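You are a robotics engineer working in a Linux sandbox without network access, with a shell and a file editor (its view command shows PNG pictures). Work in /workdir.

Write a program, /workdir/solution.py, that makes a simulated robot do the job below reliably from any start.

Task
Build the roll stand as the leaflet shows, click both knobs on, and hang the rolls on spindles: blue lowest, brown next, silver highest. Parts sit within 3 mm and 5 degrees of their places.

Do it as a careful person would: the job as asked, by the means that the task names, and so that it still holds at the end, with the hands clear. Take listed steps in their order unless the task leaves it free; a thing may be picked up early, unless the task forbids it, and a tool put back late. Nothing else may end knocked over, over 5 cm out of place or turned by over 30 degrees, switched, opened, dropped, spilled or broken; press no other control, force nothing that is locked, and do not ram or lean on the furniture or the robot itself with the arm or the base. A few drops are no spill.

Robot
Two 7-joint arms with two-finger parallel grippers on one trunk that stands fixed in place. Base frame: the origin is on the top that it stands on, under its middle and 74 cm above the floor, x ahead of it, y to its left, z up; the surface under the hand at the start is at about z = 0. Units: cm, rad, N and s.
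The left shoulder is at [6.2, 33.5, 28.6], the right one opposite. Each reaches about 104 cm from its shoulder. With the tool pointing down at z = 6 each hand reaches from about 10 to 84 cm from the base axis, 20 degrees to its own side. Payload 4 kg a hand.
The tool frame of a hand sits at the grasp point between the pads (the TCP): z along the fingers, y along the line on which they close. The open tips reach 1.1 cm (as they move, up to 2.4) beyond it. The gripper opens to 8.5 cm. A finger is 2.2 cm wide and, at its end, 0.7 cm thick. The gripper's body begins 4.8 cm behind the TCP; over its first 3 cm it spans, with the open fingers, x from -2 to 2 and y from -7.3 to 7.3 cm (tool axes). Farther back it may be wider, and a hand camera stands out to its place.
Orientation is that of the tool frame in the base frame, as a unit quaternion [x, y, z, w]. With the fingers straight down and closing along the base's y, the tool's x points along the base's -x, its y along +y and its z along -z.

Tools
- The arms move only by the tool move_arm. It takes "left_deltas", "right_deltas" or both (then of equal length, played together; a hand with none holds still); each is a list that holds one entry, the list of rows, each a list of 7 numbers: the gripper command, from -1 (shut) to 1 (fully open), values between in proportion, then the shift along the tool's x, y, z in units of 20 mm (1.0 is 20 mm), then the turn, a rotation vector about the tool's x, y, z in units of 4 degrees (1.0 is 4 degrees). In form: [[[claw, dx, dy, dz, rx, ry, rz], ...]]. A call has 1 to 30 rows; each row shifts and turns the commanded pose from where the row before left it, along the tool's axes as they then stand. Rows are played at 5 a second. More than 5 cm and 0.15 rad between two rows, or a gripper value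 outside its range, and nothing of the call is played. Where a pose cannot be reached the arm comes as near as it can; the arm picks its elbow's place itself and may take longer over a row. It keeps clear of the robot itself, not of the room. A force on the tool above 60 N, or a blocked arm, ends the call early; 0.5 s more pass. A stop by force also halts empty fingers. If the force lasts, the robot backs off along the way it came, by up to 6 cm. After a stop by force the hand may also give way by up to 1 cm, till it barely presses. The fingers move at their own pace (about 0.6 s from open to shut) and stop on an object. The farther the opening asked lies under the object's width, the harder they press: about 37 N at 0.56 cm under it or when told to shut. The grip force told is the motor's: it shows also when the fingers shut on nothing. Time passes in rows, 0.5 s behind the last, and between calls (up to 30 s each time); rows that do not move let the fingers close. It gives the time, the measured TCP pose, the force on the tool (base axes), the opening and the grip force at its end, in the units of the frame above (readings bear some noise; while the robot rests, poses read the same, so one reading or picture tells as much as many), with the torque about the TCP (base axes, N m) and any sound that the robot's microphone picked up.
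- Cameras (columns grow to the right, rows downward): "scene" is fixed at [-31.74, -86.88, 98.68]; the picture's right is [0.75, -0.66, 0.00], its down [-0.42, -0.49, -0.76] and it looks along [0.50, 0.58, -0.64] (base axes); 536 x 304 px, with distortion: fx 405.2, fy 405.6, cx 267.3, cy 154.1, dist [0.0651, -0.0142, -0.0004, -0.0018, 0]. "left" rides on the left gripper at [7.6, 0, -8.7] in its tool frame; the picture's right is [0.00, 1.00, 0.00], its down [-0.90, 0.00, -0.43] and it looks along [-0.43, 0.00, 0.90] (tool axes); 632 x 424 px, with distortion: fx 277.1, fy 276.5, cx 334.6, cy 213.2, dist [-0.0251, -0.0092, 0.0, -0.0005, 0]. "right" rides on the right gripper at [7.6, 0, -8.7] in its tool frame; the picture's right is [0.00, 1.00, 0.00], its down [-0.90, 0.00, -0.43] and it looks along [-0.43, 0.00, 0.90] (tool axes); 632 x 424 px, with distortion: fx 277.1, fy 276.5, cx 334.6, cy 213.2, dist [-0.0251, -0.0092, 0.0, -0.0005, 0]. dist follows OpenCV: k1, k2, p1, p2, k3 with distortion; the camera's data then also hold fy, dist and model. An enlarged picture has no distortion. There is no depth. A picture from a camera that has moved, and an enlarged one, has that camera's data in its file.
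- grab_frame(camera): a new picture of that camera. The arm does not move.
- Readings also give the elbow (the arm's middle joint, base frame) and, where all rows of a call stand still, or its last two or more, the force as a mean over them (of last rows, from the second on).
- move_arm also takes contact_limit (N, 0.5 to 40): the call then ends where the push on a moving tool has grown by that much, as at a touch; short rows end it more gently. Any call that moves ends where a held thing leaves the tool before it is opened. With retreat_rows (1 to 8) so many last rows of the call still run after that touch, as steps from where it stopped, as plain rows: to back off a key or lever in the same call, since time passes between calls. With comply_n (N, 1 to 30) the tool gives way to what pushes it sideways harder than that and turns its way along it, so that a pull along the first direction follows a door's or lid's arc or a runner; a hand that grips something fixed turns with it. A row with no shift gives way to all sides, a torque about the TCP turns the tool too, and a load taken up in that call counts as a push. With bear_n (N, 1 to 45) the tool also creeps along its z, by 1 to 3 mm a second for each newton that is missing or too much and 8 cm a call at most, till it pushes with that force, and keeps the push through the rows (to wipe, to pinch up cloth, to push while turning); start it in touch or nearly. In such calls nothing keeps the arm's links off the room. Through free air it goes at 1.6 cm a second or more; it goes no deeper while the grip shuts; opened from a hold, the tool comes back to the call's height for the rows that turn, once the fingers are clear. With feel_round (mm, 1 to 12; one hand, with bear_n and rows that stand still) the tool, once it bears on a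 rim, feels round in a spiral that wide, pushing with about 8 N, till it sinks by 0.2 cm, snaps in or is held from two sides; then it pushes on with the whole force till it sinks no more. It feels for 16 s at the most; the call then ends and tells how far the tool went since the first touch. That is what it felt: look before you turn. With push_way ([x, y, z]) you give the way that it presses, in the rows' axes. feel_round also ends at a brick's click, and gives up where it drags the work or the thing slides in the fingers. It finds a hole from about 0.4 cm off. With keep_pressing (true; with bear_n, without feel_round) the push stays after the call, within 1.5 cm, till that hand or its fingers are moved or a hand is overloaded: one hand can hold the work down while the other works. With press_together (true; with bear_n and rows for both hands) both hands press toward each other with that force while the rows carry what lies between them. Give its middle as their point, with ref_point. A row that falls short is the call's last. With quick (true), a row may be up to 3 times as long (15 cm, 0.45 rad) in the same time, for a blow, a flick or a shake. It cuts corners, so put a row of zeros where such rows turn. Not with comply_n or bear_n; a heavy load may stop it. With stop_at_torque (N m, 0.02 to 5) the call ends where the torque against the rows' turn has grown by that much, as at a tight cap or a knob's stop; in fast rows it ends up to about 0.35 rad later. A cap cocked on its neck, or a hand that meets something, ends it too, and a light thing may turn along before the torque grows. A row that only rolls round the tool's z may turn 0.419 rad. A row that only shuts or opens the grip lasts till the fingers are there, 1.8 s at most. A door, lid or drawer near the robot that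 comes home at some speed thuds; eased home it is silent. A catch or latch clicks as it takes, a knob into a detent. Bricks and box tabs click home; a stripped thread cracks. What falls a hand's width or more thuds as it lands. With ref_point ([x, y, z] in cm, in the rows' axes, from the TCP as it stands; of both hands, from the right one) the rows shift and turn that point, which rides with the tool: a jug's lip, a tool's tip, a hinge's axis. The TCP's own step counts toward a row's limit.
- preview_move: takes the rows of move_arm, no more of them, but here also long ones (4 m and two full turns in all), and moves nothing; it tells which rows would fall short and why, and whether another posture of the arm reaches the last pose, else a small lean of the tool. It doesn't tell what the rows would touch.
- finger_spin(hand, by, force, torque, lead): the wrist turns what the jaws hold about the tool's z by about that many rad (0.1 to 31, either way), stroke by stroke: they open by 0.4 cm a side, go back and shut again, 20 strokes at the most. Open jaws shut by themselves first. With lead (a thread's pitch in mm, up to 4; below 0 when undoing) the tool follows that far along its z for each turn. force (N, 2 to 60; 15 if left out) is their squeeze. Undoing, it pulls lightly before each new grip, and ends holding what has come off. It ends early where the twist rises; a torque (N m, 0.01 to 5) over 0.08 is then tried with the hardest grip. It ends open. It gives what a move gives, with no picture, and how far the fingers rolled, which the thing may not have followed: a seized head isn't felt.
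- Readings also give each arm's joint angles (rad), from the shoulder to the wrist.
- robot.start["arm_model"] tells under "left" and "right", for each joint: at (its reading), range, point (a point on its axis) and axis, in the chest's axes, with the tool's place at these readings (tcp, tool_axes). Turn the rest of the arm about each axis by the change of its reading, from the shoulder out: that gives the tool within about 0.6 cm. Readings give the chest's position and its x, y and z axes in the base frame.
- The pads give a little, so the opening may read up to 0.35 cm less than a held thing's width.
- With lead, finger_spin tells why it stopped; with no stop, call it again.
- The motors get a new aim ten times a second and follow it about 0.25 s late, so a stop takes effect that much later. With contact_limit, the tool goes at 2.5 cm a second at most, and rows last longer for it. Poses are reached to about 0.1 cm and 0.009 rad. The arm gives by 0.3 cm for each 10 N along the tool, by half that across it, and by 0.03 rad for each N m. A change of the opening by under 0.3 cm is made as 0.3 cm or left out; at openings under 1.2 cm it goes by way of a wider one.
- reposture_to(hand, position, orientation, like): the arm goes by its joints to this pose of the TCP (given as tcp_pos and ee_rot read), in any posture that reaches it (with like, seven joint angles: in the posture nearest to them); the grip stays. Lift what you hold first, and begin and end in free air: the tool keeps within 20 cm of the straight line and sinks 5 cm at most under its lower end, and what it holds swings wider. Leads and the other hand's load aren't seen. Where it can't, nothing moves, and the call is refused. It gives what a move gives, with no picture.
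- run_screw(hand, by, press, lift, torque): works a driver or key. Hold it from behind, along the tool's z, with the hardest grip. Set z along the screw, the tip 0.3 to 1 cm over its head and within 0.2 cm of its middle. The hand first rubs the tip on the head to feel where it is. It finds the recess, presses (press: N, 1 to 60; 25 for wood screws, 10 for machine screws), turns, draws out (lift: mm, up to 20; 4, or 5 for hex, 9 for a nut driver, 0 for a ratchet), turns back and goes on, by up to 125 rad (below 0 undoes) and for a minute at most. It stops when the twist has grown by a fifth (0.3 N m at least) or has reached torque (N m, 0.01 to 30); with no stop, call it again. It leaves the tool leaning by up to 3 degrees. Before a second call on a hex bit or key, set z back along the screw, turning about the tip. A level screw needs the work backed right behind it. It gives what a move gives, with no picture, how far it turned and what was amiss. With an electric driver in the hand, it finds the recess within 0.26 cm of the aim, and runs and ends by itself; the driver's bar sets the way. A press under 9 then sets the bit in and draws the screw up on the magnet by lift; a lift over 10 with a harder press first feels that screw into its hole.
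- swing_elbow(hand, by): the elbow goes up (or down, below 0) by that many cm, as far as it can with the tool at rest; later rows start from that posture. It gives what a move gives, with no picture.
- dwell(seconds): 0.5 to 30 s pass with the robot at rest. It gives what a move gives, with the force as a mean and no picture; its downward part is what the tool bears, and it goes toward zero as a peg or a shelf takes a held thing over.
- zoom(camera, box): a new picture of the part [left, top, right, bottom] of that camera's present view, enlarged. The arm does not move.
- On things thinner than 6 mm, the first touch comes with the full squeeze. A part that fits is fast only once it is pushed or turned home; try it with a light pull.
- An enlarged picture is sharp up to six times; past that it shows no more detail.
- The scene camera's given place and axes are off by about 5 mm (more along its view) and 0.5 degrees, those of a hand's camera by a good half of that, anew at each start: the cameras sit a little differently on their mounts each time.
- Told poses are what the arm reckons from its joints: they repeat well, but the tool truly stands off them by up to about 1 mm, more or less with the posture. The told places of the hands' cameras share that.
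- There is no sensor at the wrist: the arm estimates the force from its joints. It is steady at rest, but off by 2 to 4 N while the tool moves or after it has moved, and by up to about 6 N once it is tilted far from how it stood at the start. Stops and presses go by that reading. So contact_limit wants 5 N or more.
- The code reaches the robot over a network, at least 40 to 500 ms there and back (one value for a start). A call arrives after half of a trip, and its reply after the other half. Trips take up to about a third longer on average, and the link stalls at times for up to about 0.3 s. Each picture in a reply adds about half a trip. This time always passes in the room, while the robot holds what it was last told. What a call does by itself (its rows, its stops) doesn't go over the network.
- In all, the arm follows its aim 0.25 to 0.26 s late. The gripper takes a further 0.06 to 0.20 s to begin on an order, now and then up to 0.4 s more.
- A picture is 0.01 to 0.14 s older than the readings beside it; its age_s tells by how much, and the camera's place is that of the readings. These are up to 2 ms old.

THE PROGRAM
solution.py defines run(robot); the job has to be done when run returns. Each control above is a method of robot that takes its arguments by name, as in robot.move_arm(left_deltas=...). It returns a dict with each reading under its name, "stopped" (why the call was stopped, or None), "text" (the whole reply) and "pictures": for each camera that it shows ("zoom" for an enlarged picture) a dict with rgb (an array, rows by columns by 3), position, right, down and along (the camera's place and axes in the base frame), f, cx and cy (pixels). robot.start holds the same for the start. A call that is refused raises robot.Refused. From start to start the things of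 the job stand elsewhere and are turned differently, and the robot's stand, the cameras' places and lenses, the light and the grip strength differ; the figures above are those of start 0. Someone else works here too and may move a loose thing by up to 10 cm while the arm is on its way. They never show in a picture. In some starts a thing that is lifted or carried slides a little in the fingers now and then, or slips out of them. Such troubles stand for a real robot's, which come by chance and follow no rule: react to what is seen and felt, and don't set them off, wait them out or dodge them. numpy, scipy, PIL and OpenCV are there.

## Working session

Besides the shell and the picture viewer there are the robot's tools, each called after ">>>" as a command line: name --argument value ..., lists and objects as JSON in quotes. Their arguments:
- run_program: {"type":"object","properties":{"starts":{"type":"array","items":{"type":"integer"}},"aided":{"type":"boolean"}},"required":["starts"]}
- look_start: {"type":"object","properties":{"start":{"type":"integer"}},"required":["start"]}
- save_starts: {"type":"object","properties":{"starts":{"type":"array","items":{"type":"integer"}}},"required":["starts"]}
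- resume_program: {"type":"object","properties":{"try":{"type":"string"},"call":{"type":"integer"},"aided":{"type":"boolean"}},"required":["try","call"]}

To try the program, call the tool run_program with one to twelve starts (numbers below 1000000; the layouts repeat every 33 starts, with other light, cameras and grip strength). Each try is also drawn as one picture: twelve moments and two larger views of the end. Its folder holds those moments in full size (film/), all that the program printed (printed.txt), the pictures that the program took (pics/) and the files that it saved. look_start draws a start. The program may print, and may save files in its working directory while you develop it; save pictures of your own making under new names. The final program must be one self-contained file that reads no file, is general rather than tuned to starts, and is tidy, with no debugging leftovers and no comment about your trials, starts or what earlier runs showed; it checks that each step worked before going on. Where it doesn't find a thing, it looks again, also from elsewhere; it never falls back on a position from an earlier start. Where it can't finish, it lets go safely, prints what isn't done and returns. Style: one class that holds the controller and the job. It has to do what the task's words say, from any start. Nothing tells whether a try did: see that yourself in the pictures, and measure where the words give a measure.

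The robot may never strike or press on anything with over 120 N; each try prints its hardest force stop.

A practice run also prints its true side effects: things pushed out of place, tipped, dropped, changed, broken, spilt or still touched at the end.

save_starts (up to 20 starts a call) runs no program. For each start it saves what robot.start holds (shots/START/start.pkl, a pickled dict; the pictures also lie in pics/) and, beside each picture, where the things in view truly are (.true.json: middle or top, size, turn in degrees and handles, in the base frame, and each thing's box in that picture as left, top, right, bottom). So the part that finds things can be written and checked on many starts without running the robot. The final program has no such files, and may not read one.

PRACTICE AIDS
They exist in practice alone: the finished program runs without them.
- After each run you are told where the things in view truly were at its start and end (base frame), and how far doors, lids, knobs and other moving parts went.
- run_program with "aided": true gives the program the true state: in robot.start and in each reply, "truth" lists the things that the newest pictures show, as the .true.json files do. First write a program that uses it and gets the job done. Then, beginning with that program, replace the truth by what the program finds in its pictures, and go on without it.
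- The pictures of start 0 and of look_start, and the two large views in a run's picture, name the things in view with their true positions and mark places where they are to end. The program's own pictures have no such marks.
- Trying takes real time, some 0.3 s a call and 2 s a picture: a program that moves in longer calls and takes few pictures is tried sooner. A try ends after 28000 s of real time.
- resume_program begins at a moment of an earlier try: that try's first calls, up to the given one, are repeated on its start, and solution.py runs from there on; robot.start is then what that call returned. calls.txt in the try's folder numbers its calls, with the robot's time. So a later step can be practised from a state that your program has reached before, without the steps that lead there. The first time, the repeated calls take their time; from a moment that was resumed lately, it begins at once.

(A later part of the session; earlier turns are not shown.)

View /workdir/runs/029_start270/film.png

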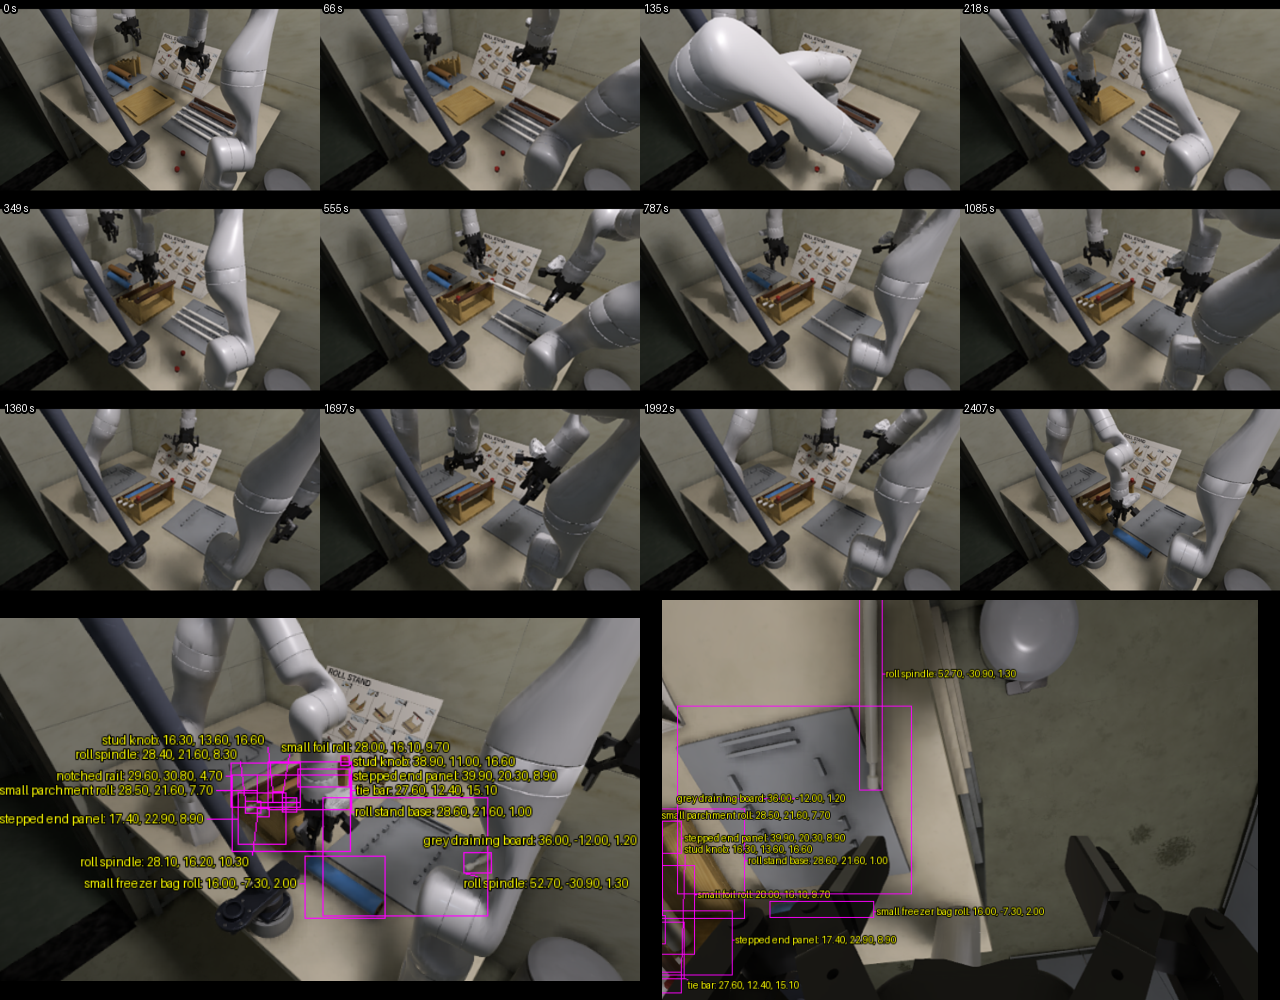

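```bash
cd /workdir && sed -n 158,250p runs/029_start270/verbose.txt | cut -c1-420
```

```text
# 385 blue
blue left 6.73 755.6
 pick blue left [ 0.05 -0.03  0.22  0.   -0.3  -0.02] 0.7 50
  (0.33 4.51 29.0)Trouble: the left hand has no proper hold on the blue (4.51).
stand 0.29 [-0.08  0.05  0.07 -0.   -0.21 -0.05]
blue 0.65 [31.5 48.3  3.6]
 examine blue 2 [0.71] [31.42 48.31  3.52] [-0.05  0.99  0.09]
blue left 7.5 836.5
 pick blue left [ 0.23  0.02  0.32 -0.    0.24 -0.19] 0.66 50
  (0.33 4.48 23.7)Trouble: the left hand has no proper hold on the blue (4.48).
stand 0.27 [ 0.01 -0.03  0.07 -0.1  -0.1   0.08]
blue 0.65 [31.2 48.3  3.5]
 examine blue 2 [0.72] [31.23 48.34  3.56] [ 0.06 -0.99 -0.09]
blue left 8.24 924.3
 pick blue left [-0.   -0.03  0.17  0.01 -0.27 -0.26] 0.65 44
  (0.33 4.03 20.3)  hand [-0.    0.03 -0.26 -0.56 -0.2 ] 0.43
spindle right 2.23 967.4
 pick spindle 2 right [-0.05 -0.04  0.   -0.    0.09 -0.16] 0.45 38
  hand [-0.05  0.03 -0.01 -0.08  0.15] 0.37
  meet [34. 16. 25.] 0 25 -90
  hand [-0.    0.01 -0.34  0.84 -0.29] 0.29 [ 0.04  0.05 -0.19 -0.39 -0.03] 0.35
  hand [-0.01  0.   -0.01 -0.09 -0.03] 0.29 [ 0.01  0.   -0.02 -0.13 -0.02] 0.36
  begun 0.43 0.44 None
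  hand [-0.21 -0.06  0.26 -2.52 -0.37] 0.35 [-0.   -0.03  0.05  0.66 -0.  ] 0.17
  thread [-0.22  0.19  0.45  0.01  1.94 -0.4 ] [0.9, -2.1, -1.7]
  hand [ 0.02  0.09 -0.16  1.99  0.41] 0.52 [-0.14  0.03  0.03 -0.18 -0.06] 0.40
  stand 0.35
  hand [ 0.03  0.09 -0.23  1.43  0.51] 0.50 [-0.03 -0.01  0.03 -0.03  0.14] 0.45
  stand 0.35
  hang 27.0 2.5 True 1040.5
  hand [ 0.03  0.09 -0.26  1.32  0.47] 0.46 [ 0.01  0.04  0.04  0.1  -0.03] 0.37
  lower 0.09 [0.6, 1.3, -1.4] False 0.08
  confirm blue 0.37 0.64 [ 0.13 -0.23  0.55 -0.26 -0.37  0.72]
  confirm spindle 2 0.34 0.19 [ 0.1  -0.06  0.03 -0.26 -0.46 -0.  ]
  confirm blue 0.42 1.03 [-0.02 -0.39  0.94  0.09 -0.26  0.75]
  confirm spindle 2 0.32 0.19 [ 0.15 -0.08  0.05  0.09 -0.11 -0.02]
Trouble: the blue does not sit in its place.
stand 0.26 [ 0.01  0.02  0.01 -0.15 -0.14 -0.12]
blue 0.46 [29.6 26.9  5.8]
 examine blue 2 [0.5] [29.72 27.08  6.65] [ 0.99 -0.08  0.07]
spindle 2 0.18 [29.2 27.   6.3]
spindle 2 0.19 [29.4 27.1  6.6]
Trouble: the spindle 2 is nowhere to be seen.
stand 0.27 [-0.02 -0.01  0.09  0.03 -0.1  -0.  ]
spindle 2 0.21 [29.4 27.1  6.7]
spindle 2 0.21 [ 32.1 -41.8   0.5]
 examine spindle 2 2 [0.04] [ 31.45 -39.23  -0.38] [ 1.   -0.   -0.02]
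  drag right [ 29.39 -39.04   2.89] [ 33.8  -31.39   2.89] 0
Trouble: no hand could take the spindle 2 where it lay.
stand 0.24 [-0.01  0.04  0.06 -0.1  -0.04  0.13]
spindle 2 0.08 [49.6 -4.   1.8]
spindle 2 0.14 [29.7 27.   6. ]
Trouble: the spindle 2 is nowhere to be seen.
stand 0.26 [ 0.02 -0.02  0.08 -0.06 -0.1  -0.06]
spindle 2 0.08 [ 24.1 -36.9   2.6]
spindle 2 0.14 [29.4 26.8  6.3]
Trouble: the spindle 2 is nowhere to be seen.
stand 0.25 [-0.   -0.02  0.06  0.   -0.13 -0.06]
spindle 2 0.12 [ 42.2 -13.5  12.9]
spindle 2 0.12 [29.4 26.8  6.4]
Trouble: the spindle 2 is nowhere to be seen.
stand 0.24 [-0.03  0.04  0.08 -0.01 -0.06 -0.  ]
spindle 2 0.13 [47.2 -3.9  4.2]
spindle 2 0.11 [54.2 26.9  0.5]
Trouble: the spindle 2 is nowhere to be seen.
stand 0.25 [ 0.08 -0.05  0.09 -0.04 -0.29 -0.14]
spindle 2 0.12 [50.2 -3.7  1. ]
spindle 2 0.13 [29.7 26.9  6.1]
Trouble: the spindle 2 is nowhere to be seen.
stand 0.24 [-0.01  0.05  0.08 -0.14  0.04  0.1 ]
spindle 2 0.09 [47.9 -3.9  4.1]
spindle 2 0.1 [54.1 21.5  1.2]
Trouble: the spindle 2 is nowhere to be seen.
stand 0.25 [-0.08 -0.07  0.06 -0.08 -0.08  0.08]
spindle 2 0.11 [49.3 -3.6  3. ]
spindle 2 0.26 [29.4 27.2  6. ]
 examine spindle 2 2 [0.31] [29.35 27.13  6.74] [ 0.99 -0.1   0.05]
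blue left 11.59 2247.9
 pick blue left [ 0.07 -0.1  -0.15 -0.    0.47  0.15] 0.26 34
  (0.33 3.76 1.0)  (0.43 3.76 2.6)  (0.53 3.76 18.3)  hand [ 0.75 -0.02  0.02  2.84 -0.12] 0.58 SLID
  hand [-0.27  0.06  0.21  0.12 -0.21] 0.64
  inside 0.12 [ 3.95 -0.09 -0.62]
  meet [34. 16. 25.] 30 32 10
 pick blue right [ 0.62 -0.09 -0.08  0.   -0.44 -0.4 ] 0.56 36
  (0.33 4.16 19.2)  hand [-0.    0.03 -0.1  -0.12 -0.05] 0.39
  meet [ 34. -16.  25.] 30 47 -10
 pick blue left [ 0.02 -0.25  0.01 -0.   -0.04 -0.03] 0.59 25
  (0.33 4.08 19.3)  hand [ 0.08  0.02  0.01  0.23 -0.2 ] 0.57
Trouble: neither hand gets a good hold on the blue.
Giving up: the blue could not be put in its place. Not in place: blue.
```

```bash
cd /workdir && cat dev/p6_job.py
```

```text
    # ------------------------------------------------------------ building the stand

    def stand(self):
        """The base, flat on the bench, with all that is in its place, as one body."""
        base, built = self.parts["base"], [part for part in self.parts.values() if part.place is not None]
        base.pose = levelled(base.pose)
        for part in built:
            part.pose = base.pose @ part.place
        return self.body([base] + built, (0.25, 0.25, 0.15, 0.15, 0.15, 0.6))

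    def spare(self, kind):
        """The parts of a kind that are not in their places yet."""
        return [part for part in self.parts.values() if part.kind == kind and part.place is None]

    def goals(self, kind, place):
        """The poses in which to let go of a part for this place; a roll may sink the last bit by itself."""
        lifts = (0.3, 1.0, 1.7, 2.2, 2.5) if kind in SEATS else (0.0,)
        return [pose for lift in lifts for pose in twins(kind, shift(z=lift) @ self.parts["base"].pose @ place)]

    def take(self, parts, goals, hands=HANDS):
        """One of the parts, held for the goals by one of these hands: the one in hand already, a strayed one, or the easiest."""
        parts = list(filter(self.holder, parts)) or [part for part in parts if part.strayed] or parts
        part = parts[0]
        if not self.holder(part):
            plan = self.best_plan(parts, goals, hands)
            for hand in HANDS:
                if plan is None and self.holds[hand]:
                    self.set_down(hand)
                    raise Trouble(f"the {hand} hand is needed for the {part.kind}")
            if (plan := plan or self.best_plan(parts, [], HANDS, makeshifts)) is None:
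                self.drag_clear(part)
                raise Trouble(f"no hand could take the {part.name} where it lay")
            self.pick(plan)
            part = plan.part
        for last_chance in (False, False, True):
            hand = self.holder(part)
            if part.kind == "knob" or hand in hands and self.suits(hand, part, goals, self.present_hold(part)):
                return part
            if not last_chance:
                self.hand_over(part, goals)
        raise Trouble(f"neither hand gets a good hold on the {part.name}")

    @staticmethod
    def present_hold(part):
        return Record(**{**vars(part.hold), "pose": inverse(part.grip)})

    def best_plan(self, parts, goals, hands=HANDS, ways=holds):
        plans = [self.plan(part, goals, [hand for hand in hands if not self.holds[hand]], ways) for part in parts]
        return min(filter(None, plans), key=lambda plan: plan.cost, default=None)

    def face_stand(self):
        """The base is alike both ways round; chooses the way in which the arms can best do the rest."""
        base, parts, ways = self.parts["base"], self.parts, []
        for pose in (base.pose, base.pose @ turn(Z, 180)):
            self.parts = {name: Record(**vars(part)) for name, part in parts.items()}
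            self.parts["base"].pose, costs = pose, []
            for kind, places in PLACES.items():
                for part, place in zip(self.spare(kind), places):
                    plan = self.plan(part, self.goals(kind, place))
                    costs.append(plan.cost if plan else 8.0 if kind in ("panel", "knob") else 20.0)
                    part.pose = pose @ place
            ways.append((costs, pose))
        print("facing", *[np.round(costs, 1) for costs, _ in ways])  # DEV
        self.parts, (costs, base.pose) = parts, min(ways, key=lambda way: sum(way[0]))
        if costs[0] > costs[1]:
            self.steps[:2] = self.steps[1::-1]

    def aim(self, hand, part, place, offset):
        """Brings the part to this offset from its place on the stand; gives the tool's pose for the place itself."""
        base = self.parts["base"]
        for least in (0.17, 0.1, 0.1):
            last = base.pose
            views = self.sight(hand, bodies=[self.stand()])
            scores, seen = np.transpose([self.match(each, views) for each in self.stand().parts])
            print("  stand %.2f" % (scores @ seen / (seen.sum() + 1e-6)))  # DEV
            if scores @ seen < least * (seen.sum() - 8) and not self.stand_checked:
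                base.pose = last
                raise Trouble("the stand is not where it was")
            above = base.pose @ shift(*offset) @ place @ inverse(part.grip)
            off = gap(self.tool[hand], above)
            self.home_in(hand, above)
            if norm(off[:3]) < 0.3 and norm(off[3:]) < 1.0:
                break
        return base.pose @ place @ inverse(part.grip)

    def press(self, hand, force, **options):
        """Bears straight down with this force for a moment."""
        self.play(hand, [self.tool[hand]] * 3, bear_n=force, push_way=(-self.tool[hand][2, :3]).tolist(), **options)

    def misfit(self, part, place):
        """How far, at most, any point of the part lies from where it belongs."""
        goal = self.parts["base"].pose @ place
        points = part.shape.points if part.shape.solids[0].span else np.outer(part.shape.points[:, 0], X)
        return norm(moved(part.pose, points) - moved(goal, points)).max()

    def overview(self, hand):
        """A view of the whole stand, from its front if the arm can get there."""
        base = self.parts["base"].pose
        return self.glance(hand, moved(base, 8 * Z), 28, 25, heading(base[:3, 1]) + np.array([0, 30, -30, 60, -60, 90, -90]))

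    def amiss(self, parts, places, views):
        """Those of the parts that the views do not show in their places."""
        bodies = [self.stand()]
        for part, place in zip(parts, places):
            part.pose = self.parts["base"].pose @ place
            bodies.append(self.body([part], (0.15, 0.15, 0.3, 0.5, 0.5, 0.5)))
        for body in bodies:
            self.snap(body, views)
        self.fit(bodies, views)
        for part, place in zip(parts, places):  # DEV
            print("  confirm", part.name, round(self.match(part, views)[0], 2), round(self.misfit(part, place), 2), gap(place, inverse(self.parts["base"].pose) @ part.pose))  # DEV
        return [part for part, place in zip(parts, places)
                if self.match(part, views)[0] < 0.5 * SURE[part.kind] or self.misfit(part, place) > 0.6]

    def confirm(self, hand, parts, places, views):
        """Checks that the parts which were let go sit in their places, in doubt also from further off; gives their offsets."""
        if self.amiss(parts, places, views) and self.amiss(parts, places, self.overview(hand) or views):
            for part in parts:
                part.lost, part.place = True, None
            raise Trouble(f"the {parts[0].name} does not sit in its place")
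        offsets = np.array([(inverse(self.parts["base"].pose) @ part.pose - place)[:3, 3] for part, place in zip(parts, places)])
        for part, place in zip(parts, places):
            part.place, part.strayed = place, False
        self.stand()
        return offsets

    def bring(self, part, goals):
        """Takes the held part to just above the easiest of these poses; gives that in the stand's axes, and the tool's pose for it."""
        hand = self.holder(part)
        goal = easiest(self.deliveries(hand, part, goals, self.present_hold(part), self.joints[hand]))[1]
        if goal is None:
            self.set_down(hand)
            raise Trouble(f"the {part.name} cannot be put in as it was held")
        stops = self.delivery(part.kind, goal @ inverse(part.grip))
        self.go(hand, stops)
        return self.come_in(part, goal, stops)

    def come_in(self, part, goal, stops):
        """Goes on from the first of these stops to the last one before the goal; gives the same as bring."""
        hand, place = self.holder(part), inverse(self.parts["base"].pose) @ goal
        self.move(hand, *stops[1:-3], step=2.5)
        return place, self.aim(hand, part, place, ENTRIES[part.kind][-1])

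    def supply(self, kind, goals):
        """The parts to choose from.  If none can go straight there, a knob is moved first, and a panel comes from the other slot."""
        parts = self.spare(kind)
        if kind == "knob":
            self.stand_up_knobs()
        if kind not in ("knob", "panel") or any(map(self.holder, parts)) or self.best_plan(parts, goals):
            return parts
        if kind == "knob":
            self.relay(parts[0], goals)
        elif not any(part.strayed for part in parts):
            return [self.parts["panel 1"], self.parts["panel 2"]]
        return parts

    def fit_on(self, kind, place):
        """Puts a part of the stand in its place."""
        part = self.take(self.supply(kind, self.goals(kind, place)), self.goals(kind, place))
        hand = self.holder(part)
        place, target = self.bring(part, self.goals(kind, place))
        if kind == "knob":
            self.click_on(hand, part, target)
        elif kind == "tie":
            self.lay_on(hand, part, place, target)
        else:
            self.slot_in(hand, part, place, target)
        self.confirm(hand, [part], [place], [self.look(hand)])

    def slot_in(self, hand, part, place, target):
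        """Lowers the part into its slot or notches, if need be feeling for them, and lets go."""
        self.lower(hand, target, 8)
        print("  lower", round(self.tool[hand][2, 3] - target[2, 3], 2), self.reply[hand + "_force"], bool(self.reply["stopped"]))  # DEV
        for options in ({}, {"feel_round": 3}, {"feel_round": 4}):
            if self.tool[hand][2, 3] > target[2, 3] + 0.5:
                self.press(hand, 12 if options else 6, **options)
                print("  feel", options, gap(target, self.tool[hand]))  # DEV
        self.sight(hand, bodies=[self.stand()])
        print("  misfit", round(self.misfit(part, place), 2))  # DEV
        if self.misfit(part, place) > 0.75:
            raise Trouble(f"the {part.name} does not go in")
        self.release(hand)

    def lay_on(self, hand, tie, place, target):
        """Lowers the tie bar over both studs and lets go; for the far stud, which is out of sight, it is also tried a little askew."""
        for twist in (0, 0.5, -0.5):
            if twist:
                self.move(hand, shift(z=3) @ self.tool[hand], step=0.7)
                target = self.aim(hand, tie, place @ shift(SLOT_X) @ turn(Z, twist) @ shift(-SLOT_X), ENTRIES["tie"][-1])
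            self.lower(hand, target, 8)
            print("  lower", round(self.tool[hand][2, 3] - target[2, 3], 2), self.reply[hand + "_force"], bool(self.reply["stopped"]))  # DEV
            self.sight(hand, bodies=[self.stand()])
            print("  misfit", round(self.misfit(tie, place), 2))  # DEV
            if self.misfit(tie, place) < 1.5:
                return self.release(hand)
        raise Trouble("the tie bar does not go over its studs")

    def detour(self, knob, goals, lying):
        """A plan for setting a knob down on the stand where it can be taken on to its stud: upright, or at first lying."""
        last, base = knob.pose, self.parts["base"].pose
        for spot in KNOB_SPOTS + [(0, STUD_Y, KNOB_LEVELS[3])] * (not lying and not self.spare("tie")):
            plan = self.plan(knob, [base @ shift(*spot) @ turn(Z, yaw) @ stance for yaw in range(0, 360, 30)
                                    for stance in ([turn(X, 0), turn(X, 180)] if lying else [ON_END])])
            if plan:
                knob.pose = plan.goal
                leads_on = self.detour(knob, goals, False) if lying else self.plan(knob, goals)
                knob.pose = last
                if leads_on:
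                    return plan
        return None

    def relay(self, knob, goals):
        """Brings a knob one step nearer to standing upright where a hand can take it to one of the goals."""
        plan = self.detour(knob, goals, False) or self.detour(knob, goals, True)
        if plan is None:
            self.drag_clear(knob)
            raise Trouble(f"no hand could take the {knob.name} where it lay")
        self.pick(plan)
        self.lower(plan.hand, self.bring(knob, twins("knob", plan.goal))[1], 8)
        self.release(plan.hand)
        self.examine(knob)

    def stand_up_knobs(self):
        """Turns the loose knobs upright."""
        goals = [goal for place in PLACES["knob"] for goal in self.goals("knob", place)]
        for knob in self.spare("knob"):
            if self.holder(knob) and not upright(knob.home):
                self.set_down(self.holder(knob))
            for _ in range(4):
                if not self.holder(knob) and not upright(knob.pose):
                    self.relay(knob, goals)

    def feel_for_stud(self, hand, target):
        """Touches down where the stud is likeliest to be until the bore goes over it; a near miss sinks a little into the bevel."""
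        odds, misfits, levels = -0.5 * norm(NEARBY / 0.16) ** 2, 0.0, []
        for _ in range(40):
            trial = shift(*NEARBY[np.argmax(odds - misfits)]) @ target
            self.home_in(hand, shift(z=1.6) @ trial)
            height = self.lower(hand, trial, 6, 0.0)
            print(f"  ({(self.tool[hand] - target)[:2, 3]} {height:.2f})", end="")  # DEV
            if height < 0.6:
                return shift(z=-height) @ self.tool[hand]
            away = norm(NEARBY - (self.tool[hand] - target)[:2, 3])
            odds += np.log(1 - 0.9 * np.exp(-(away / 0.1) ** 4))
            levels.append(height + 0.13 / (1 + (away / 0.19) ** 6))
            misfits = 0.5 * len(levels) * np.var(levels, 0) / 0.06 ** 2
        raise Trouble("the knob does not find its stud")

    def click_on(self, hand, knob, target):
        """Pushes the knob down its stud until it snaps, if need be with the finger tips on its top."""
        self.heard = ""
        seated = self.feel_for_stud(hand, target)
        self.lower(hand, seated, 30, 1.2)
        print("  push", gap(seated, self.tool[hand])[2], self.reply[hand + "_force"], self.heard)  # DEV
        top = moved(seated @ knob.grip, KNOB_HEIGHT / 2 * X)
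        self.release(hand)
        if "snap" not in self.heard:
            away = self.tool[hand]
            pressing = shift(*top - moved(away, tip_depth(0) * Z)) @ away
            self.fingers(hand, 0)
            self.move(hand, shift(z=2) @ pressing)
            self.lower(hand, pressing, 38, 1.3)
            print("  press", gap(pressing, self.tool[hand])[2], self.reply[hand + "_force"], self.heard)  # DEV
            self.play(hand, line([self.tool[hand], shift(z=2) @ pressing, away], 1.5))
            self.fingers(hand, knob.shape.width + RELEASE)
        if "snap" not in self.heard:
            knob.lost = True
            raise Trouble("the knob did not click")

    # ------------------------------------------------------------ hanging the rolls

    def carrying_way(self, roll, place, tool, joints):
        """Where to let go of the held roll, and poses that lead there from this pose and posture with it kept level; or None."""
        hand, hold, goals = self.holder(roll), self.present_hold(roll), self.goals(roll.kind, place)
        load = moved(roll.grip, np.vstack([SHAPES[kind].points[::12] for kind in ("spindle", roll.kind)]))
        obstacles = self.obstacles(hand, alone=True)
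        choices = [choice for side in (1, -1) for choice in
                   self.deliveries(hand, roll, [goal for goal in goals if side * goal[:3, 0] @ goals[0][:3, 0] > 0], hold, joints)]
        for _, goal, _ in sorted(choices, key=lambda choice: choice[0]):
            stops = self.delivery(roll.kind, goal @ hold.pose)
            for way in level_ways(tool @ roll.grip, stops[0] @ roll.grip):
                way = [pose @ hold.pose for pose in way]
                if self.hand_room(way, hold.opening, obstacles, load, 1.0) >= 1.0 and self.passable(hand, joints, way + stops[1:], obstacles):
                    return goal, way + stops[1:]
        return None

    def thread(self, roll, spindle, place):
        """Pushes the spindle through the roll until both ends stand out alike, and leaves it lying there."""
        hand, other, ways = self.holder(spindle), self.holder(roll), []
        for spin, flip in itertools.product((0, 45, 80), (0, 180)):
            stops = [turn(Z, flip) @ turn(X, -spin) @ shift(*at) @ inverse(spindle.grip) for at in (ASIDE, ALONGSIDE, ASIDE, BEFORE, THROUGH)]
            ways.append(Record(cost=spin / 30, stops=stops + [stops[-1] @ shift(z=-7)], opening=spindle.hold.width + RELEASE))
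        self.meet(roll, ways, lambda tool, posture: (self.carrying_way(roll, place, tool, posture) or (None, None))[1])

        def tool_at(*offset):
            axis = roll.pose[:3, 0] * np.sign(roll.pose[:3, 0] @ spindle.pose[:3, 0])
            return frame(axis, spindle.pose[:3, 1], roll.pose[:3, 3]) @ shift(*offset) @ inverse(spindle.grip)

        self.move(hand, tool_at(*ALONGSIDE))
        for _ in range(2):
            views = self.sight(other, hand)
        self.move(hand, tool_at(*ASIDE), tool_at(*BEFORE))
        self.home_in(hand, tool_at(*BEFORE))
        before = self.match(roll, [self.look(other)])[0]
        if before < 0.6 * SURE[roll.kind]:
            raise Trouble(f"the {roll.name} roll has shifted in the fingers")
        stopped = self.play(hand, line([self.tool[hand], tool_at(*BEGUN)], 0.5), contact_limit=7)
        after = self.match(roll, [self.look(other)])[0]
        print("  begun", round(before, 2), round(after, 2), stopped)  # DEV
        if stopped or after < 0.8 * before or self.play(hand, line([self.tool[hand], tool_at(*THROUGH)], 1.0), contact_limit=8):
            self.move(hand, tool_at(*BEFORE), step=1.0)
            raise Trouble("the spindle does not go into the roll")
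        self.sight(other, hand)
        print("  thread", gap(tool_at(*THROUGH) @ spindle.grip, spindle.pose), self.reply[hand + "_force"])  # DEV
        short = gap(spindle.pose, tool_at(*THROUGH) @ spindle.grip)[0]
        if abs(short) > 0.15:
            self.move(hand, spindle.pose @ shift(short) @ inverse(spindle.grip))
        self.release(hand)
        self.holds[other].append(spindle)
        spindle.grip = spindle.taken = roll.taken = roll.grip
        spindle.pose = roll.pose

    def effort(self, hand, roll, place):
        """How hard it is for this hand to take and hang the roll, and for the other to take a spindle."""
        plans = self.best_plan([roll], self.goals(roll.kind, place), [hand]), self.best_plan(self.spare("spindle"), [], [OTHER[hand]])
        return sum(plan.cost if plan else 50.0 for plan in plans)

    def roll_hand(self, roll, place):
        """The hand that is to hang the roll."""
        for hand in HANDS:
            if self.holds[hand]:
                return hand if self.holds[hand][0] is roll else OTHER[hand]
        return min(HANDS, key=lambda hand: self.effort(hand, roll, place))

    def hang(self, kind, place):
        """Puts a spindle through a roll, and lays it in its notches."""
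        roll = self.parts[kind]
        hand = self.roll_hand(roll, place)
        if not self.inside(roll) and any(spindle.strayed for spindle in self.spare("spindle")):
            self.take(self.spare("spindle"), [], [OTHER[hand]])
        self.take([roll], self.goals(kind, place), [hand])
        if not any(abs((inverse(roll.pose) @ spindle.pose)[0, 3]) < 0.3 for spindle in self.inside(roll)):
            self.thread(roll, self.take(self.spare("spindle"), [], [OTHER[hand]]), place)
        spindle, grip = self.holds[hand][1], roll.grip
        if found := self.carrying_way(roll, place, self.tool[hand], self.joints[hand]):
            self.make_way(hand, self.follow(hand, self.joints[hand], line(found[1], 3.0))[::-4])
        goal, target = self.come_in(roll, *found) if found else self.bring(roll, self.goals(kind, place))
        print("  hang", np.round(angle(target[:3, 2], -Z)), round(goal[2, 3] - place[2, 3], 1), bool(found), self.reply["t"])  # DEV
        if norm(gap(grip, roll.grip)[3:]) > 8:
            raise Trouble(f"the {kind} roll has swung round in the fingers, and its spindle may have slid")
        height = self.lower(hand, target, 7, 0.0)
        self.sight(hand, bodies=[self.stand()])
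        print("  lower", round(height, 2), self.reply[hand + "_force"], bool(self.reply["stopped"]), round(self.misfit(roll, goal), 2))  # DEV
        if self.misfit(roll, goal) > 0.9:
            raise Trouble(f"the {kind} roll's spindle does not go into its notches")
        self.release(hand)
        place = frame(goal[:3, 0], goal[:3, 1], place[:3, 3])
        self.centre(hand, [roll, spindle], [place, shift(z=SAG) @ place])

    def centre(self, hand, parts, places):
        """Checks a roll and its spindle on the stand, and slides them along the notches while they are off the middle."""
        for last_look in (False, False, True):
            off = self.confirm(hand, parts, places, [self.look(hand)] + self.overview(hand))[:, 0]
            if last_look or abs(off).max() < 0.18 or abs(off.mean()) < 0.11 or not (plan := self.plan(parts[1], [])):
                return
            hand = plan.hand
            self.seize(plan)
            back = -(off.mean() + np.copysign(SPRING, off.mean())) * self.parts["base"].pose[:3, 0]
            self.play(hand, line([self.tool[hand], shift(*back) @ self.tool[hand]], 0.1), contact_limit=8)
            self.release(hand)

    def look_over(self):
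        """Checks that the later steps have left each roll and its spindle where they hung."""
        spindles = [part for part in self.parts.values() if part.kind == "spindle"]
        for roll in map(self.parts.get, SEATS):
            hand = min(HANDS, key=lambda side: norm(self.tool[side][:3, 3] - roll.pose[:3, 3]))
            spindle = min(spindles, key=lambda part: norm(part.pose[:3, 3] - roll.pose[:3, 3]))
            if roll.place is not None:
                self.centre(hand, [roll, spindle], [roll.place, shift(z=SAG) @ roll.place])

    # ------------------------------------------------------------ the job

    def remaining(self):
        """The steps that are not done yet, in the leaflet's order."""
        filled = [part.place[:3, 3] for part in self.parts.values() if part.place is not None]
        return [(kind, place) for kind, place in self.steps if not any(norm(at - place[:3, 3]) < 0.1 for at in filled)]

    def recover(self, afresh):
        """Takes the hands out of the work, and finds out where things are now; to start afresh it sets down what they hold."""
        for hand in HANDS:
            self.withdraw(hand)
        for hand in HANDS:
            if self.holds[hand] and not self.holds[OTHER[hand]]:
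                self.show(hand)
        self.find_stand()
        self.find_lost()
        for hand in HANDS:
            if afresh and (load := self.holds[hand]):
                self.set_down(hand)
                for part in load:
                    part.lost = True
        self.find_lost()

    def find_lost(self):
        for part in sorted(self.parts.values(), key=lambda part: part.kind == "spindle"):
            if part.lost:
                self.find_again(part)

    def persist(self, step, *arguments, tries=12, recovery=True):
        """Does one step, and after a trouble tries it again; tells whether it worked."""
        self.stand_checked = False
        for attempt in range(tries):
            try:
                if attempt and recovery:
                    self.recover(afresh=attempt % 3 == 0)
                step(*arguments)
                return True
            except Trouble as trouble:
                print(f"Trouble: {trouble}.")
        return False

    def leave(self):
        """Sets down what the hands still hold, and takes them clear."""
        for hand in HANDS:
            try:
                self.withdraw(hand)
                if self.holds[hand]:
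                    self.set_down(hand)
            except Trouble as trouble:
                print(f"Trouble: {trouble}.")

    def work(self):
        try:
            if not self.persist(self.survey, tries=2, recovery=False):
                raise Trouble("not all parts could be found")
            self.persist(self.stand_up_knobs)
            self.face_stand()
            for _ in range(len(self.steps) + 4):
                for kind, place in self.remaining()[:1]:
                    if not self.persist(self.hang if kind in SEATS else self.fit_on, kind, place):
                        raise Trouble(f"the {kind} could not be put in its place")
                    if not self.remaining():
                        self.persist(self.look_over, tries=4)
            if self.remaining():
                raise Trouble("parts have to be taken out again as fast as they are put in")
            print("The stand is built and the three rolls hang on it.")
        except Trouble as trouble:
            print(f"Giving up: {trouble}. Not in place: {', '.join(kind for kind, _ in self.remaining())}.")
        self.leave()
```

```bash
cd /workdir && cat dev/p5_handle.py
```

```text
    # ------------------------------------------------------------ choosing holds

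    @staticmethod
    def approach(tool):
        """The stops for taking something with the tool at this pose."""
        return [tool @ shift(z=-7), tool, shift(z=7) @ tool]

    def delivery(self, kind, tool):
        """The stops for putting a part on the stand with the tool at this pose."""
        axes = self.parts["base"].pose[:3, :3]
        return [shift(*axes @ offset) @ tool for offset in ENTRIES[kind]] + [tool, tool @ shift(z=-7)]

    def choices(self, hand, part, poses, hold, stops_for, joints, limit=30.0):
        """Ever easier ones of the part's poses for this hold: their cost, the pose and the posture."""
        obstacles, least = self.obstacles(hand, [part], alone=True), -0.2 if part.kind in SEATS else 0.02
        tools = [pose @ hold.pose for pose in poses]
        now = self.forward(hand, joints)[0]
        costs = [angle(tool[:3, 2], -Z) / 30 + norm(gap(now, tool)[3:]) / 400 + 0.6 * (pose[2, 3] - poses[0][2, 3])
                 + sum(2.0 for failed in self.shunned if norm(gap(failed, tool) / [1, 1, 1, 10, 10, 10]) < 2) for pose, tool in zip(poses, tools)]
        for k in np.argsort(costs):
            if costs[k] >= limit:
                break
            stops = stops_for(tools[k])
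            room = self.hand_room([tools[k]] + line([tools[k], tools[k] @ shift(z=-7)], 1.0), hold.opening, obstacles, enough=least)
            if room >= least:
                room = min(room, self.hand_room(line(stops, 1.2), hold.width, obstacles, enough=least))
            cost = costs[k] + 4 * max(0.45 - room, 0)
            if room >= least and cost < limit and (posture := self.posture_for(hand, stops, obstacles)) is not None:
                cost += 0.1 * np.abs(posture - joints).max() + max(abs(posture[6]) - 2.6, 0) + 4 * max(1.1 - posture[3], 0)
                yield cost, poses[k], posture
                limit = min(limit, cost)

    def deliveries(self, hand, part, goals, hold, joints, limit=30.0):
        """The choices for letting go of the part at one of the goals."""
        return self.choices(hand, part, goals, new_hold(0, hold.pose, hold.width, RELEASE), partial(self.delivery, part.kind), joints, limit)

    def plan(self, part, goals, hands=HANDS, ways=holds):
        """The best hand and hold for taking the part, and if there are goals for bringing it to one of them; or None."""
        best, least = None, 30.0
        for hand in sorted(hands, key=lambda side: norm(self.arms[side].points[0, :3] - part.pose[:3, 3])):
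            for hold in ways(part.kind):
                if hold.cost >= least:
                    break
                taking, pose, posture = easiest(self.choices(hand, part, twins(part.kind, part.pose), hold, self.approach,
                                                             self.joints[hand], least - hold.cost))
                setting, goal = 0.0, None
                if goals and pose is not None:
                    setting, goal, _ = easiest(self.deliveries(hand, part, goals, hold, posture, least - hold.cost - taking))
                if hold.cost + taking + setting < least:
                    least = hold.cost + taking + setting
                    best = Record(cost=least, part=part, hand=hand, hold=hold, pose=pose, goal=goal)
            least -= 0.5
        return best

    # ------------------------------------------------------------ taking and letting go

    def clasp(self, hand, part, width):
        """Closes the fingers on the part, on a roll by stages and only so far that it holds; tells whether it does."""
        if part.kind not in SEATS:
            self.fingers(hand, 0)
            return abs(self.width[hand] + 0.05 - width) < 0.25
        for under in (0.33, 0.43, 0.53, 0.63):
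            self.fingers(hand, width + 0.3)
            self.fingers(hand, width - under)
            print(f"  ({under:.2f} {self.width[hand]} {self.reply[hand + '_grasp_force']})", end="")  # DEV
            if self.reply[hand + "_grasp_force"] > GENTLE:
                return self.width[hand] < width + 0.25
        return False

    def seize(self, plan):
        """Goes to a part that lies somewhere, and takes hold of it."""
        hand, part = plan.hand, plan.part
        part.pose = plan.pose
        print(part.kind, hand, round(plan.cost, 2), self.reply["t"])  # DEV
        self.fingers(hand, plan.hold.opening)
        self.go(hand, self.approach(part.pose @ plan.hold.pose), [part])
        self.close_in(hand, part, plan.hold)
        part.home = part.pose

    def close_in(self, hand, part, hold):
        """Looks at the part from close by, and closes the fingers on it; a spindle that lies in it comes along."""
        view, giver = self.look(hand), self.holder(part)
        body = self.body([part], (0.3, 0.3, 0.15, 0.5, 0.5, 1.0))
        self.snap(body, [view])
        self.fit([body], [view])
        if part.kind == "knob" and abs(rise := min(KNOB_LEVELS - part.pose[2, 3], key=abs)) < 0.5:
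            eye = view.pose[:3, 3] - part.pose[:3, 3]
            part.pose = shift(*eye * rise / eye[2]) @ part.pose
        score, seen = self.match(part, [view])
        untouched = part.hold is None and not (giver or part.strayed or part.kind == "knob")
        print(" pick", part.name, hand, body.went, round(score, 2), round(seen))  # DEV
        part.lost, part.place = not giver, None
        if score < 0.6 * SURE[part.kind] or untouched and score < 0.97 * self.match_further(part, view):
            raise Trouble(f"the {part.name} is not where it was")
        back, grasp, _ = self.approach(part.pose @ hold.pose)
        self.shunned.append(grasp)
        self.move(hand, back, grasp @ shift(z=-5))
        if self.play(hand, line([self.tool[hand], grasp], 0.5), contact_limit=10):
            raise Trouble(f"the {hand} hand met something on its way to the {part.name}")
        if not self.clasp(hand, part, hold.width):
            raise Trouble(f"the {hand} hand has no proper hold on the {part.name} ({self.width[hand]})")
        self.shunned.pop()
        off = gap(np.eye(4), inverse(self.tool[hand]) @ grasp) * [1, 0, 1, 0, 1, 0]
        part.hold, part.lost, self.holds[hand] = hold, False, [part] + self.inside(part)
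        for each in self.holds[hand]:
            each.grip = each.taken = motion(off) @ inverse(part.pose @ hold.pose) @ each.pose
        if giver:
            del self.holds[giver][-len(self.holds[hand]):]

    def match_further(self, part, view):
        """The best match of the part elsewhere along its own length, where its sides would look the same."""
        last = part.pose
        score = self.best_guess(part, [view], [(last @ shift(side * x), SHIFTED) for x in np.arange(2, 10, 1.5) for side in (1, -1)])
        part.pose = last
        return score

    def inside(self, roll):
        """The spindle that lies in this roll, in a list that is empty if there is none."""
        places = [(part, inverse(roll.pose) @ part.pose) for part in self.spare("spindle") if not part.lost]
        return [part for part, at in places if roll.kind in SEATS and norm(at[1:3, 3]) < CORE and abs(at[0, 3]) < 18 and abs(at[0, 0]) > 0.98]

    def way_out(self, hand):
        """The shift that takes the hand with its load out of the work: straight up, unless there is much more room aslant."""
        obstacles, load = self.obstacles(hand), self.load_points(hand)

        def merit(way):
            rooms = [self.hand_room([shift(*far * way) @ self.tool[hand]], self.width[hand], obstacles, load) for far in (1.5, 3, 4.3, 5.6, 7)]
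            return min(*rooms, 0.2) + 0.12 * min(rooms[-1], 3.5) + 0.25 * way[2] ** 8

        return 7 * max([Z] + [unit(Z + lean * turn(Z, yaw)[:3, 0]) for lean in (0.3, 1.0, 2.5) for yaw in range(0, 360, 30)], key=merit)

    def pick(self, plan):
        self.seize(plan)
        way = self.way_out(plan.hand) if plan.part.strayed else 7 * Z
        for share, step in ((0.3, 0.7), (0.7, 2.0)):
            self.move(plan.hand, shift(*share * way) @ self.tool[plan.hand], step=step)
        views = self.sight(plan.hand)
        if self.inside(plan.part):
            self.show(plan.hand)
        if plan.part.kind == "knob" and self.wrong_way_round(plan.part, views):
            self.set_down(plan.hand)
            plan.part.pose = plan.part.pose @ turn(Z, 180)
            raise Trouble(f"the {plan.part.name} was the other way round")

    def load_body(self, hand, views):
        """What the hand holds, as a body that lies on its edges.

        Where it does not show it is sought further off, and so is any panel, whose steps look much alike.
        """
        parts, pads, found = self.holds[hand], self.tool[hand] @ shift(z=1.2), []
        thorough = parts[0].kind == "panel" or len(views) > sum(map(bool, self.holds.values()))
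        for slide in SLIDES:
            for part in parts:
                part.pose = pads @ slide @ shift(z=-1.2) @ part.taken
            body = self.body(parts, IN_HAND, pads)
            self.snap(body, views)
            self.fit([body], views)
            found.append((self.match(parts[0], views)[0] * (1.0 if not found else 0.92 if thorough else 0.75), body))
            if found[0][0] > 0.6 * SURE[parts[0].kind] and not thorough:
                break
        body = max(found, key=lambda item: item[0])[1]
        self.nudge(body, np.zeros(6))
        body.slid = bool(body is not found[0][1] or norm(body.went / body.spread) > 3)
        return body

    def sight(self, *hands, bodies=()):
        """Measures how the loads sit in these hands, and in the same pictures where the other bodies are."""
        views = [self.look(hand) for hand in hands]
        loads = {hand: self.load_body(hand, views) for hand in hands if self.holds[hand]}
        for body in bodies:
            self.snap(body, views)
        self.fit([*loads.values(), *bodies], views)
        for hand, load in loads.items():
            for part in load.parts:
                part.grip = inverse(self.tool[hand]) @ part.pose
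                if load.slid or len(hands) > 1:
                    part.taken = part.grip
        print("  hand", *[f"{b.went[[0, 1, 2, 4, 5]]} {self.match(b.parts[0], views)[0]:.2f}" + " SLID" * getattr(b, "slid", 0) * 1 for b in [*loads.values(), *bodies]])  # DEV
        return views

    def show(self, hand):
        """Holds the load up with its flank to the other hand's camera, which sees best how far it has slid, and what lies in a roll."""
        side, part = 1 if hand == "left" else -1, self.holds[hand][0]
        if self.visit(hand, [shift(34, side * y, 30) @ turn(Z, yaw) @ self.hanging(hand) for y in (16, 24) for yaw in (0, 180)]):
            spot = self.tool[hand][:3, 3] - 3 * Z
            if self.visit(OTHER[hand], [viewpoint(spot, 36, 90 * side + yaw, lean) for lean in (60, 45) for yaw in (0, 25, -25)], alone=False):
                views = self.sight(hand, OTHER[hand])
                if part.kind in SEATS:
                    self.look_inside(hand, views[1:])

    def look_inside(self, hand, views):
        """Finds out whether a spindle that was in the hand's roll, or that is missing, lies in it, and where."""
        roll, *spindles = self.holds[hand]
        for spindle in spindles or [part for part in self.spare("spindle") if part.lost][:1]:
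            last, spindle.lost = spindle.pose, True
            score = self.best_guess(spindle, views, in_roll(roll))
            print("  inside", round(score, 2), moved(inverse(roll.pose), spindle.pose[:3, 3]))  # DEV
            if score > 0.6 * SURE["spindle"]:
                self.fit([self.body([spindle], IN_ROLL)], views)
                spindle.grip = spindle.taken = inverse(self.tool[hand]) @ spindle.pose
                self.holds[hand], spindle.lost = [roll, spindle], False
            else:
                self.holds[hand], spindle.pose, spindle.grip = [roll], last, None

    def release(self, hand):
        self.back_off(hand, self.unload(hand)[0].hold.width)

    def back_off(self, hand, width):
        """Opens the fingers from this width, and draws the hand back."""
        self.fingers(hand, width + RELEASE)
        away = self.tool[hand] @ shift(z=-7)
        self.play(hand, line([self.tool[hand], away @ shift(z=4.5)], 1.0))
        self.move(hand, away)

    def holder(self, part):
        return next((hand for hand in HANDS if any(part is held for held in self.holds[hand])), None)

    def lower(self, hand, target, force, beyond=0.4):
        """Goes down until the load meets something; gives how far above the target that is."""
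        self.play(hand, line([self.tool[hand], shift(z=-beyond) @ target], 0.25), contact_limit=force)
        return self.tool[hand][2, 3] - target[2, 3]

    def free_places(self, hand, obstacles):
        """Tool poses for setting the load down where there is room: a knob on the base, the way it stood, and all else on the bench."""
        part, load = self.holds[hand][0], self.load_points(hand)
        if part.kind == "knob":
            spots, tool = moved(self.parts["base"].pose, np.array(KNOB_SPOTS)), shift(*-part.home[:3, 3]) @ part.home @ inverse(part.grip)
        else:
            tool = self.hanging(hand)
            spots = [(x, y, -moved(tool, load)[:, 2].min()) for y in (0, 12, -12, 24, -24, 36, -36) for x in (16, 50, 24)]
        tools = (shift(*spot) @ turn(Z, yaw) @ tool for spot in spots for yaw in (-90, 90, 180, 0, 45, -45, 135, -135))
        return (tool for tool in tools if self.hand_room([shift(z=2) @ tool], self.width[hand], obstacles, load) > 1.5)

    def set_down(self, hand):
        """Puts the hand's load back where it was taken from, or in a free place if that will not do or it had strayed there."""
        part, obstacles = self.holds[hand][0], self.obstacles(hand, alone=True)
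        home = [part.home @ inverse(part.grip)]
        for tool in itertools.chain([] if part.strayed else home, self.free_places(hand, obstacles), home):
            stops = self.approach(tool)[::-1]
            if self.hand_room(stops, self.width[hand], obstacles) > -0.4 and self.posture_for(hand, stops, obstacles) is not None:
                self.go(hand, stops)
                part.lost = self.lower(hand, tool, 8) > 0.6 or part.strayed
                return self.release(hand)
        raise Trouble(f"there is no place to set down the {part.name}")

    def drags(self, part, obstacles):
        """Stops by which shut finger tips on the part's top can draw it to where there is more room, the best first."""
        balls = np.pad(moved(part.pose, part.shape.points), ((0, 0), (0, 1)))
        tops, rises = moved(part.pose, part.shape.skin[:, 0]), part.shape.skin[:, 1] @ part.pose[2, :3]
        tops = np.random.default_rng(len(self.shunned)).choice(tops[rises > rises.max() - 0.1], 6)
        middle, found = moved(part.pose, part.shape.middle), []
        for way in [(4 + part.shape.radius / 3) * turn(Z, yaw)[:3, 0] for yaw in range(0, 360, 30)]:
            rooms = [self.room(balls + np.r_[far * way + rise * Z, 0], obstacles) for far, rise in ((0.3, 0.4), (0.6, 0.4), (1, 0.4), (1, 1.5), (1, 5))]
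            cost = norm(middle + way - self.parts["base"].pose[:3, 3]) / 15 - 4 * min(*rooms[:3], 0.2) - rooms[3] - rooms[4]
            for top, yaw, pitch, roll in itertools.product(tops, range(0, 360, 30), (0, 20, -20, 40, -40), (0, 20, -20, 40, -40)):
                found.append((cost + np.hypot(pitch, roll) / 40 + norm(np.cross(top - middle, unit(way))) / 8, top, yaw, pitch, roll, way))
        for _, top, yaw, pitch, roll, way in heapq.nsmallest(5000, found, key=lambda item: item[0]):
            tool = shift(*top) @ turn(Z, yaw) @ turn(X, roll) @ turn(Y, pitch) @ DOWN
            tool = tool @ shift(*np.sign(tool[2, :3].round(2)) * [1.1, 0.7, tip_depth(0)])
            stops = [tool @ shift(z=-7), tool, shift(*way) @ tool, shift(*way) @ tool @ shift(z=-7)]
            if self.hand_room(line(stops, 1.5), 0, obstacles, enough=0.1) > 0.1:
                yield stops

    def drag_clear(self, part):
        """Draws a part that no hand can take a little way out of its corner."""
        obstacles = self.obstacles(HANDS[0], [part], alone=True)
        for stops, hand in ((stops, hand) for stops in self.drags(part, obstacles) for hand in HANDS if not self.holds[hand]):
            if self.posture_for(hand, stops, obstacles) is not None:
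                print("  drag", hand, stops[1][:3, 3], stops[2][:3, 3], round(angle(stops[1][:3, 2], -Z)))  # DEV
                self.fingers(hand, 0)
                self.go(hand, stops, [part])
                for each in [part] + self.inside(part):
                    each.lost = True
                self.move(hand, stops[1] @ shift(z=-1.5))
                self.lower(hand, stops[1], 5, 0.8)
                way = line([self.tool[hand], stops[2] @ inverse(stops[1]) @ self.tool[hand]], 0.5)
                self.play(hand, way, bear_n=6, push_way=(-self.tool[hand][2, :3]).tolist())
                return self.move(hand, self.tool[hand] @ shift(z=-7))

    def withdraw(self, hand):
        """Takes a hand that is close to something out of the work, and opens it if it is empty."""
        if self.hand_room([self.tool[hand]], self.width[hand], self.obstacles(hand), self.load_points(hand)) < 3 or self.tool[hand][2, 3] < 12:
            if not self.holds[hand]:
                self.fingers(hand, self.width[hand] + RELEASE)
            away = shift(z=7) @ self.tool[hand] if self.holds[hand] else self.tool[hand] @ shift(z=-7)
            self.play(hand, line([self.tool[hand], away], 0.5), contact_limit=25)
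        if not self.holds[hand] and self.hand_room([self.tool[hand]], OPEN, self.obstacles(hand)) > 1:
            self.fingers(hand, OPEN)

    # ------------------------------------------------------------ both hands together

    def hands_clear(self, part, way):
        """Whether the other hand can go this way, given in the held part's axes, past the hand that holds it."""
        hand, back = self.holder(part), inverse(part.grip)
        own = [carried(back @ shift(z=z), hand_balls(round(self.width[hand] + RELEASE, 1))) for z in (0, -7)]
        own += [np.pad(moved(back @ roll.grip, roll.shape.points), ((0, 0), (0, 1))) for roll in self.holds[hand][:-1] if roll is not part]
        return all(apart(np.vstack(own), carried(stop, hand_balls(round(way.opening, 1)))) > 0.4 for stop in line(way.stops, 3.5)[::-1])

    def meetings(self, part, ways):
        """Poses for the held part high between the arms, each with one of the ways, those first that suit both arms best."""
        side, found = 1 if self.holder(part) == "left" else -1, []
        for way, spin, yaw in itertools.product(ways, range(0, 360, 15), range(10, 360, 20)):
            pose = turn(Z, yaw) @ turn(X, spin)
            tools = pose @ inverse(part.grip), pose @ way.stops[-2]
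            wrists = [moved(tool, -18 * Z) for tool in tools]
            cost = way.cost + sum(angle(tool[:3, 2], -Z) ** 2 for tool in tools) / 900 + angle(wrists[0] - wrists[1], side * Y) / 30
            found += [(cost + more, (x, side * y, z), pose, way) for x, y, z, more in MEETING_SPOTS]
        return [(shift(*spot) @ pose, way) for _, spot, pose, way in heapq.nsmallest(400, found, key=lambda item: item[0])]

    def meet(self, part, ways, onward):
        """Takes the held part up between the arms, and the other hand to the start of one of these ways to it; gives that way.

        From the holding hand's pose and posture, onward gives the stops by which it goes on afterwards, or None if it cannot.
        """
        hand = self.holder(part)
        other, obstacles = OTHER[hand], {each: self.obstacles(each, alone=True) for each in HANDS}
        for pose, way in self.meetings(part, list(itertools.islice(filter(partial(self.hands_clear, part), ways), 6))):
            tool, stops = pose @ inverse(part.grip), [pose @ stop for stop in way.stops]
            room = min(self.hand_room(poses, self.width[each], obstacles[each], self.load_points(each))
                       for each, poses in ((hand, [tool]), (other, stops)))
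            joints = self.posture_for(other, stops, obstacles[other]) if room > 2 else None
            for posture in self.postures(hand, tool)[:3] if joints is not None else []:
                near = np.vstack([self.arm_balls(other, each) for each in self.follow(other, joints, line(stops, 3.0))[::-4]])
                if apart(near, self.arm_balls(hand, posture)) > 3 and (further := onward(tool, posture)) is not None:
                    print("  meet", pose[:3, 3], *[round(angle(each[:3, 2], -Z)) for each in (tool, stops[0])], round(heading(pose[:3, 0])))  # DEV
                    self.make_way(hand, [posture])
                    self.travel(hand, posture, further, alone=True)
                    self.travel(other, joints, stops[1:], alone=True)
                    return way
        raise Trouble(f"the hands cannot meet at the {part.name}")

    def takeovers(self, part, goals):
        """The ways in which the other hand can take hold of the held part, those first that are good for the goals."""
        taker, later = OTHER[self.holder(part)], []
        for hold in makeshifts(part.kind):
            ways = []
            for twin in twins(part.kind, part.pose)[::3 if part.kind in SEATS or part.kind == "spindle" else 1]:
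                grasp = inverse(part.pose) @ twin @ hold.pose
                stops = [grasp @ shift(z=-13), grasp @ shift(z=-7), grasp]
                if self.holds[OTHER[taker]][0] is not part:
                    stops.append(shift(np.sign(grasp[0, 3]) * 26) @ grasp)
                ways.append(Record(cost=hold.cost, stops=stops, opening=hold.opening, hold=hold, twin=inverse(part.pose) @ twin))
            ways = [way for way in ways if self.hands_clear(part, way)]
            if ways and self.suits(taker, part, goals, hold):
                yield from ways
            else:
                later += [Record(**{**vars(way), "cost": way.cost + 8}) for way in ways]
        yield from later

    def suits(self, hand, part, goals, hold):
        """Whether this is a proper hold, and one with which the hand can bring the part to one of the goals."""
        return hold.proper and (not goals or any(self.deliveries(hand, part, goals, hold, self.joints[hand])))

    def hand_over(self, part, goals):
        """The other hand takes over the held part in the air; a spindle it draws out of its roll."""
        giver, width = self.holder(part), part.hold and part.hold.width
        taker, obstacles = OTHER[giver], self.obstacles(giver, alone=True)

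        def onward(tool, posture):
            stops = [tool, tool @ shift(z=-7)]
            return stops if self.passable(giver, posture, stops, obstacles) else None

        way = self.meet(part, self.takeovers(part, goals), onward)
        self.fingers(taker, way.opening)
        part.grip, part.taken, part.pose = part.grip @ way.twin, part.taken @ way.twin, part.pose @ way.twin
        self.move(taker, part.pose @ way.hold.pose @ shift(z=-7))
        self.close_in(taker, part, way.hold)
        if self.holds[giver]:
            outward = part.pose[:3, 0] * np.sign(way.hold.pose[0, 3])
            if self.play(taker, line([self.tool[taker], shift(*26 * outward) @ self.tool[taker]], 1.0), contact_limit=10):
                self.release(taker)
                part.lost = True
                raise Trouble("the spindle does not come out of the roll")
        else:
            self.back_off(giver, width)
        self.sight(taker)
```

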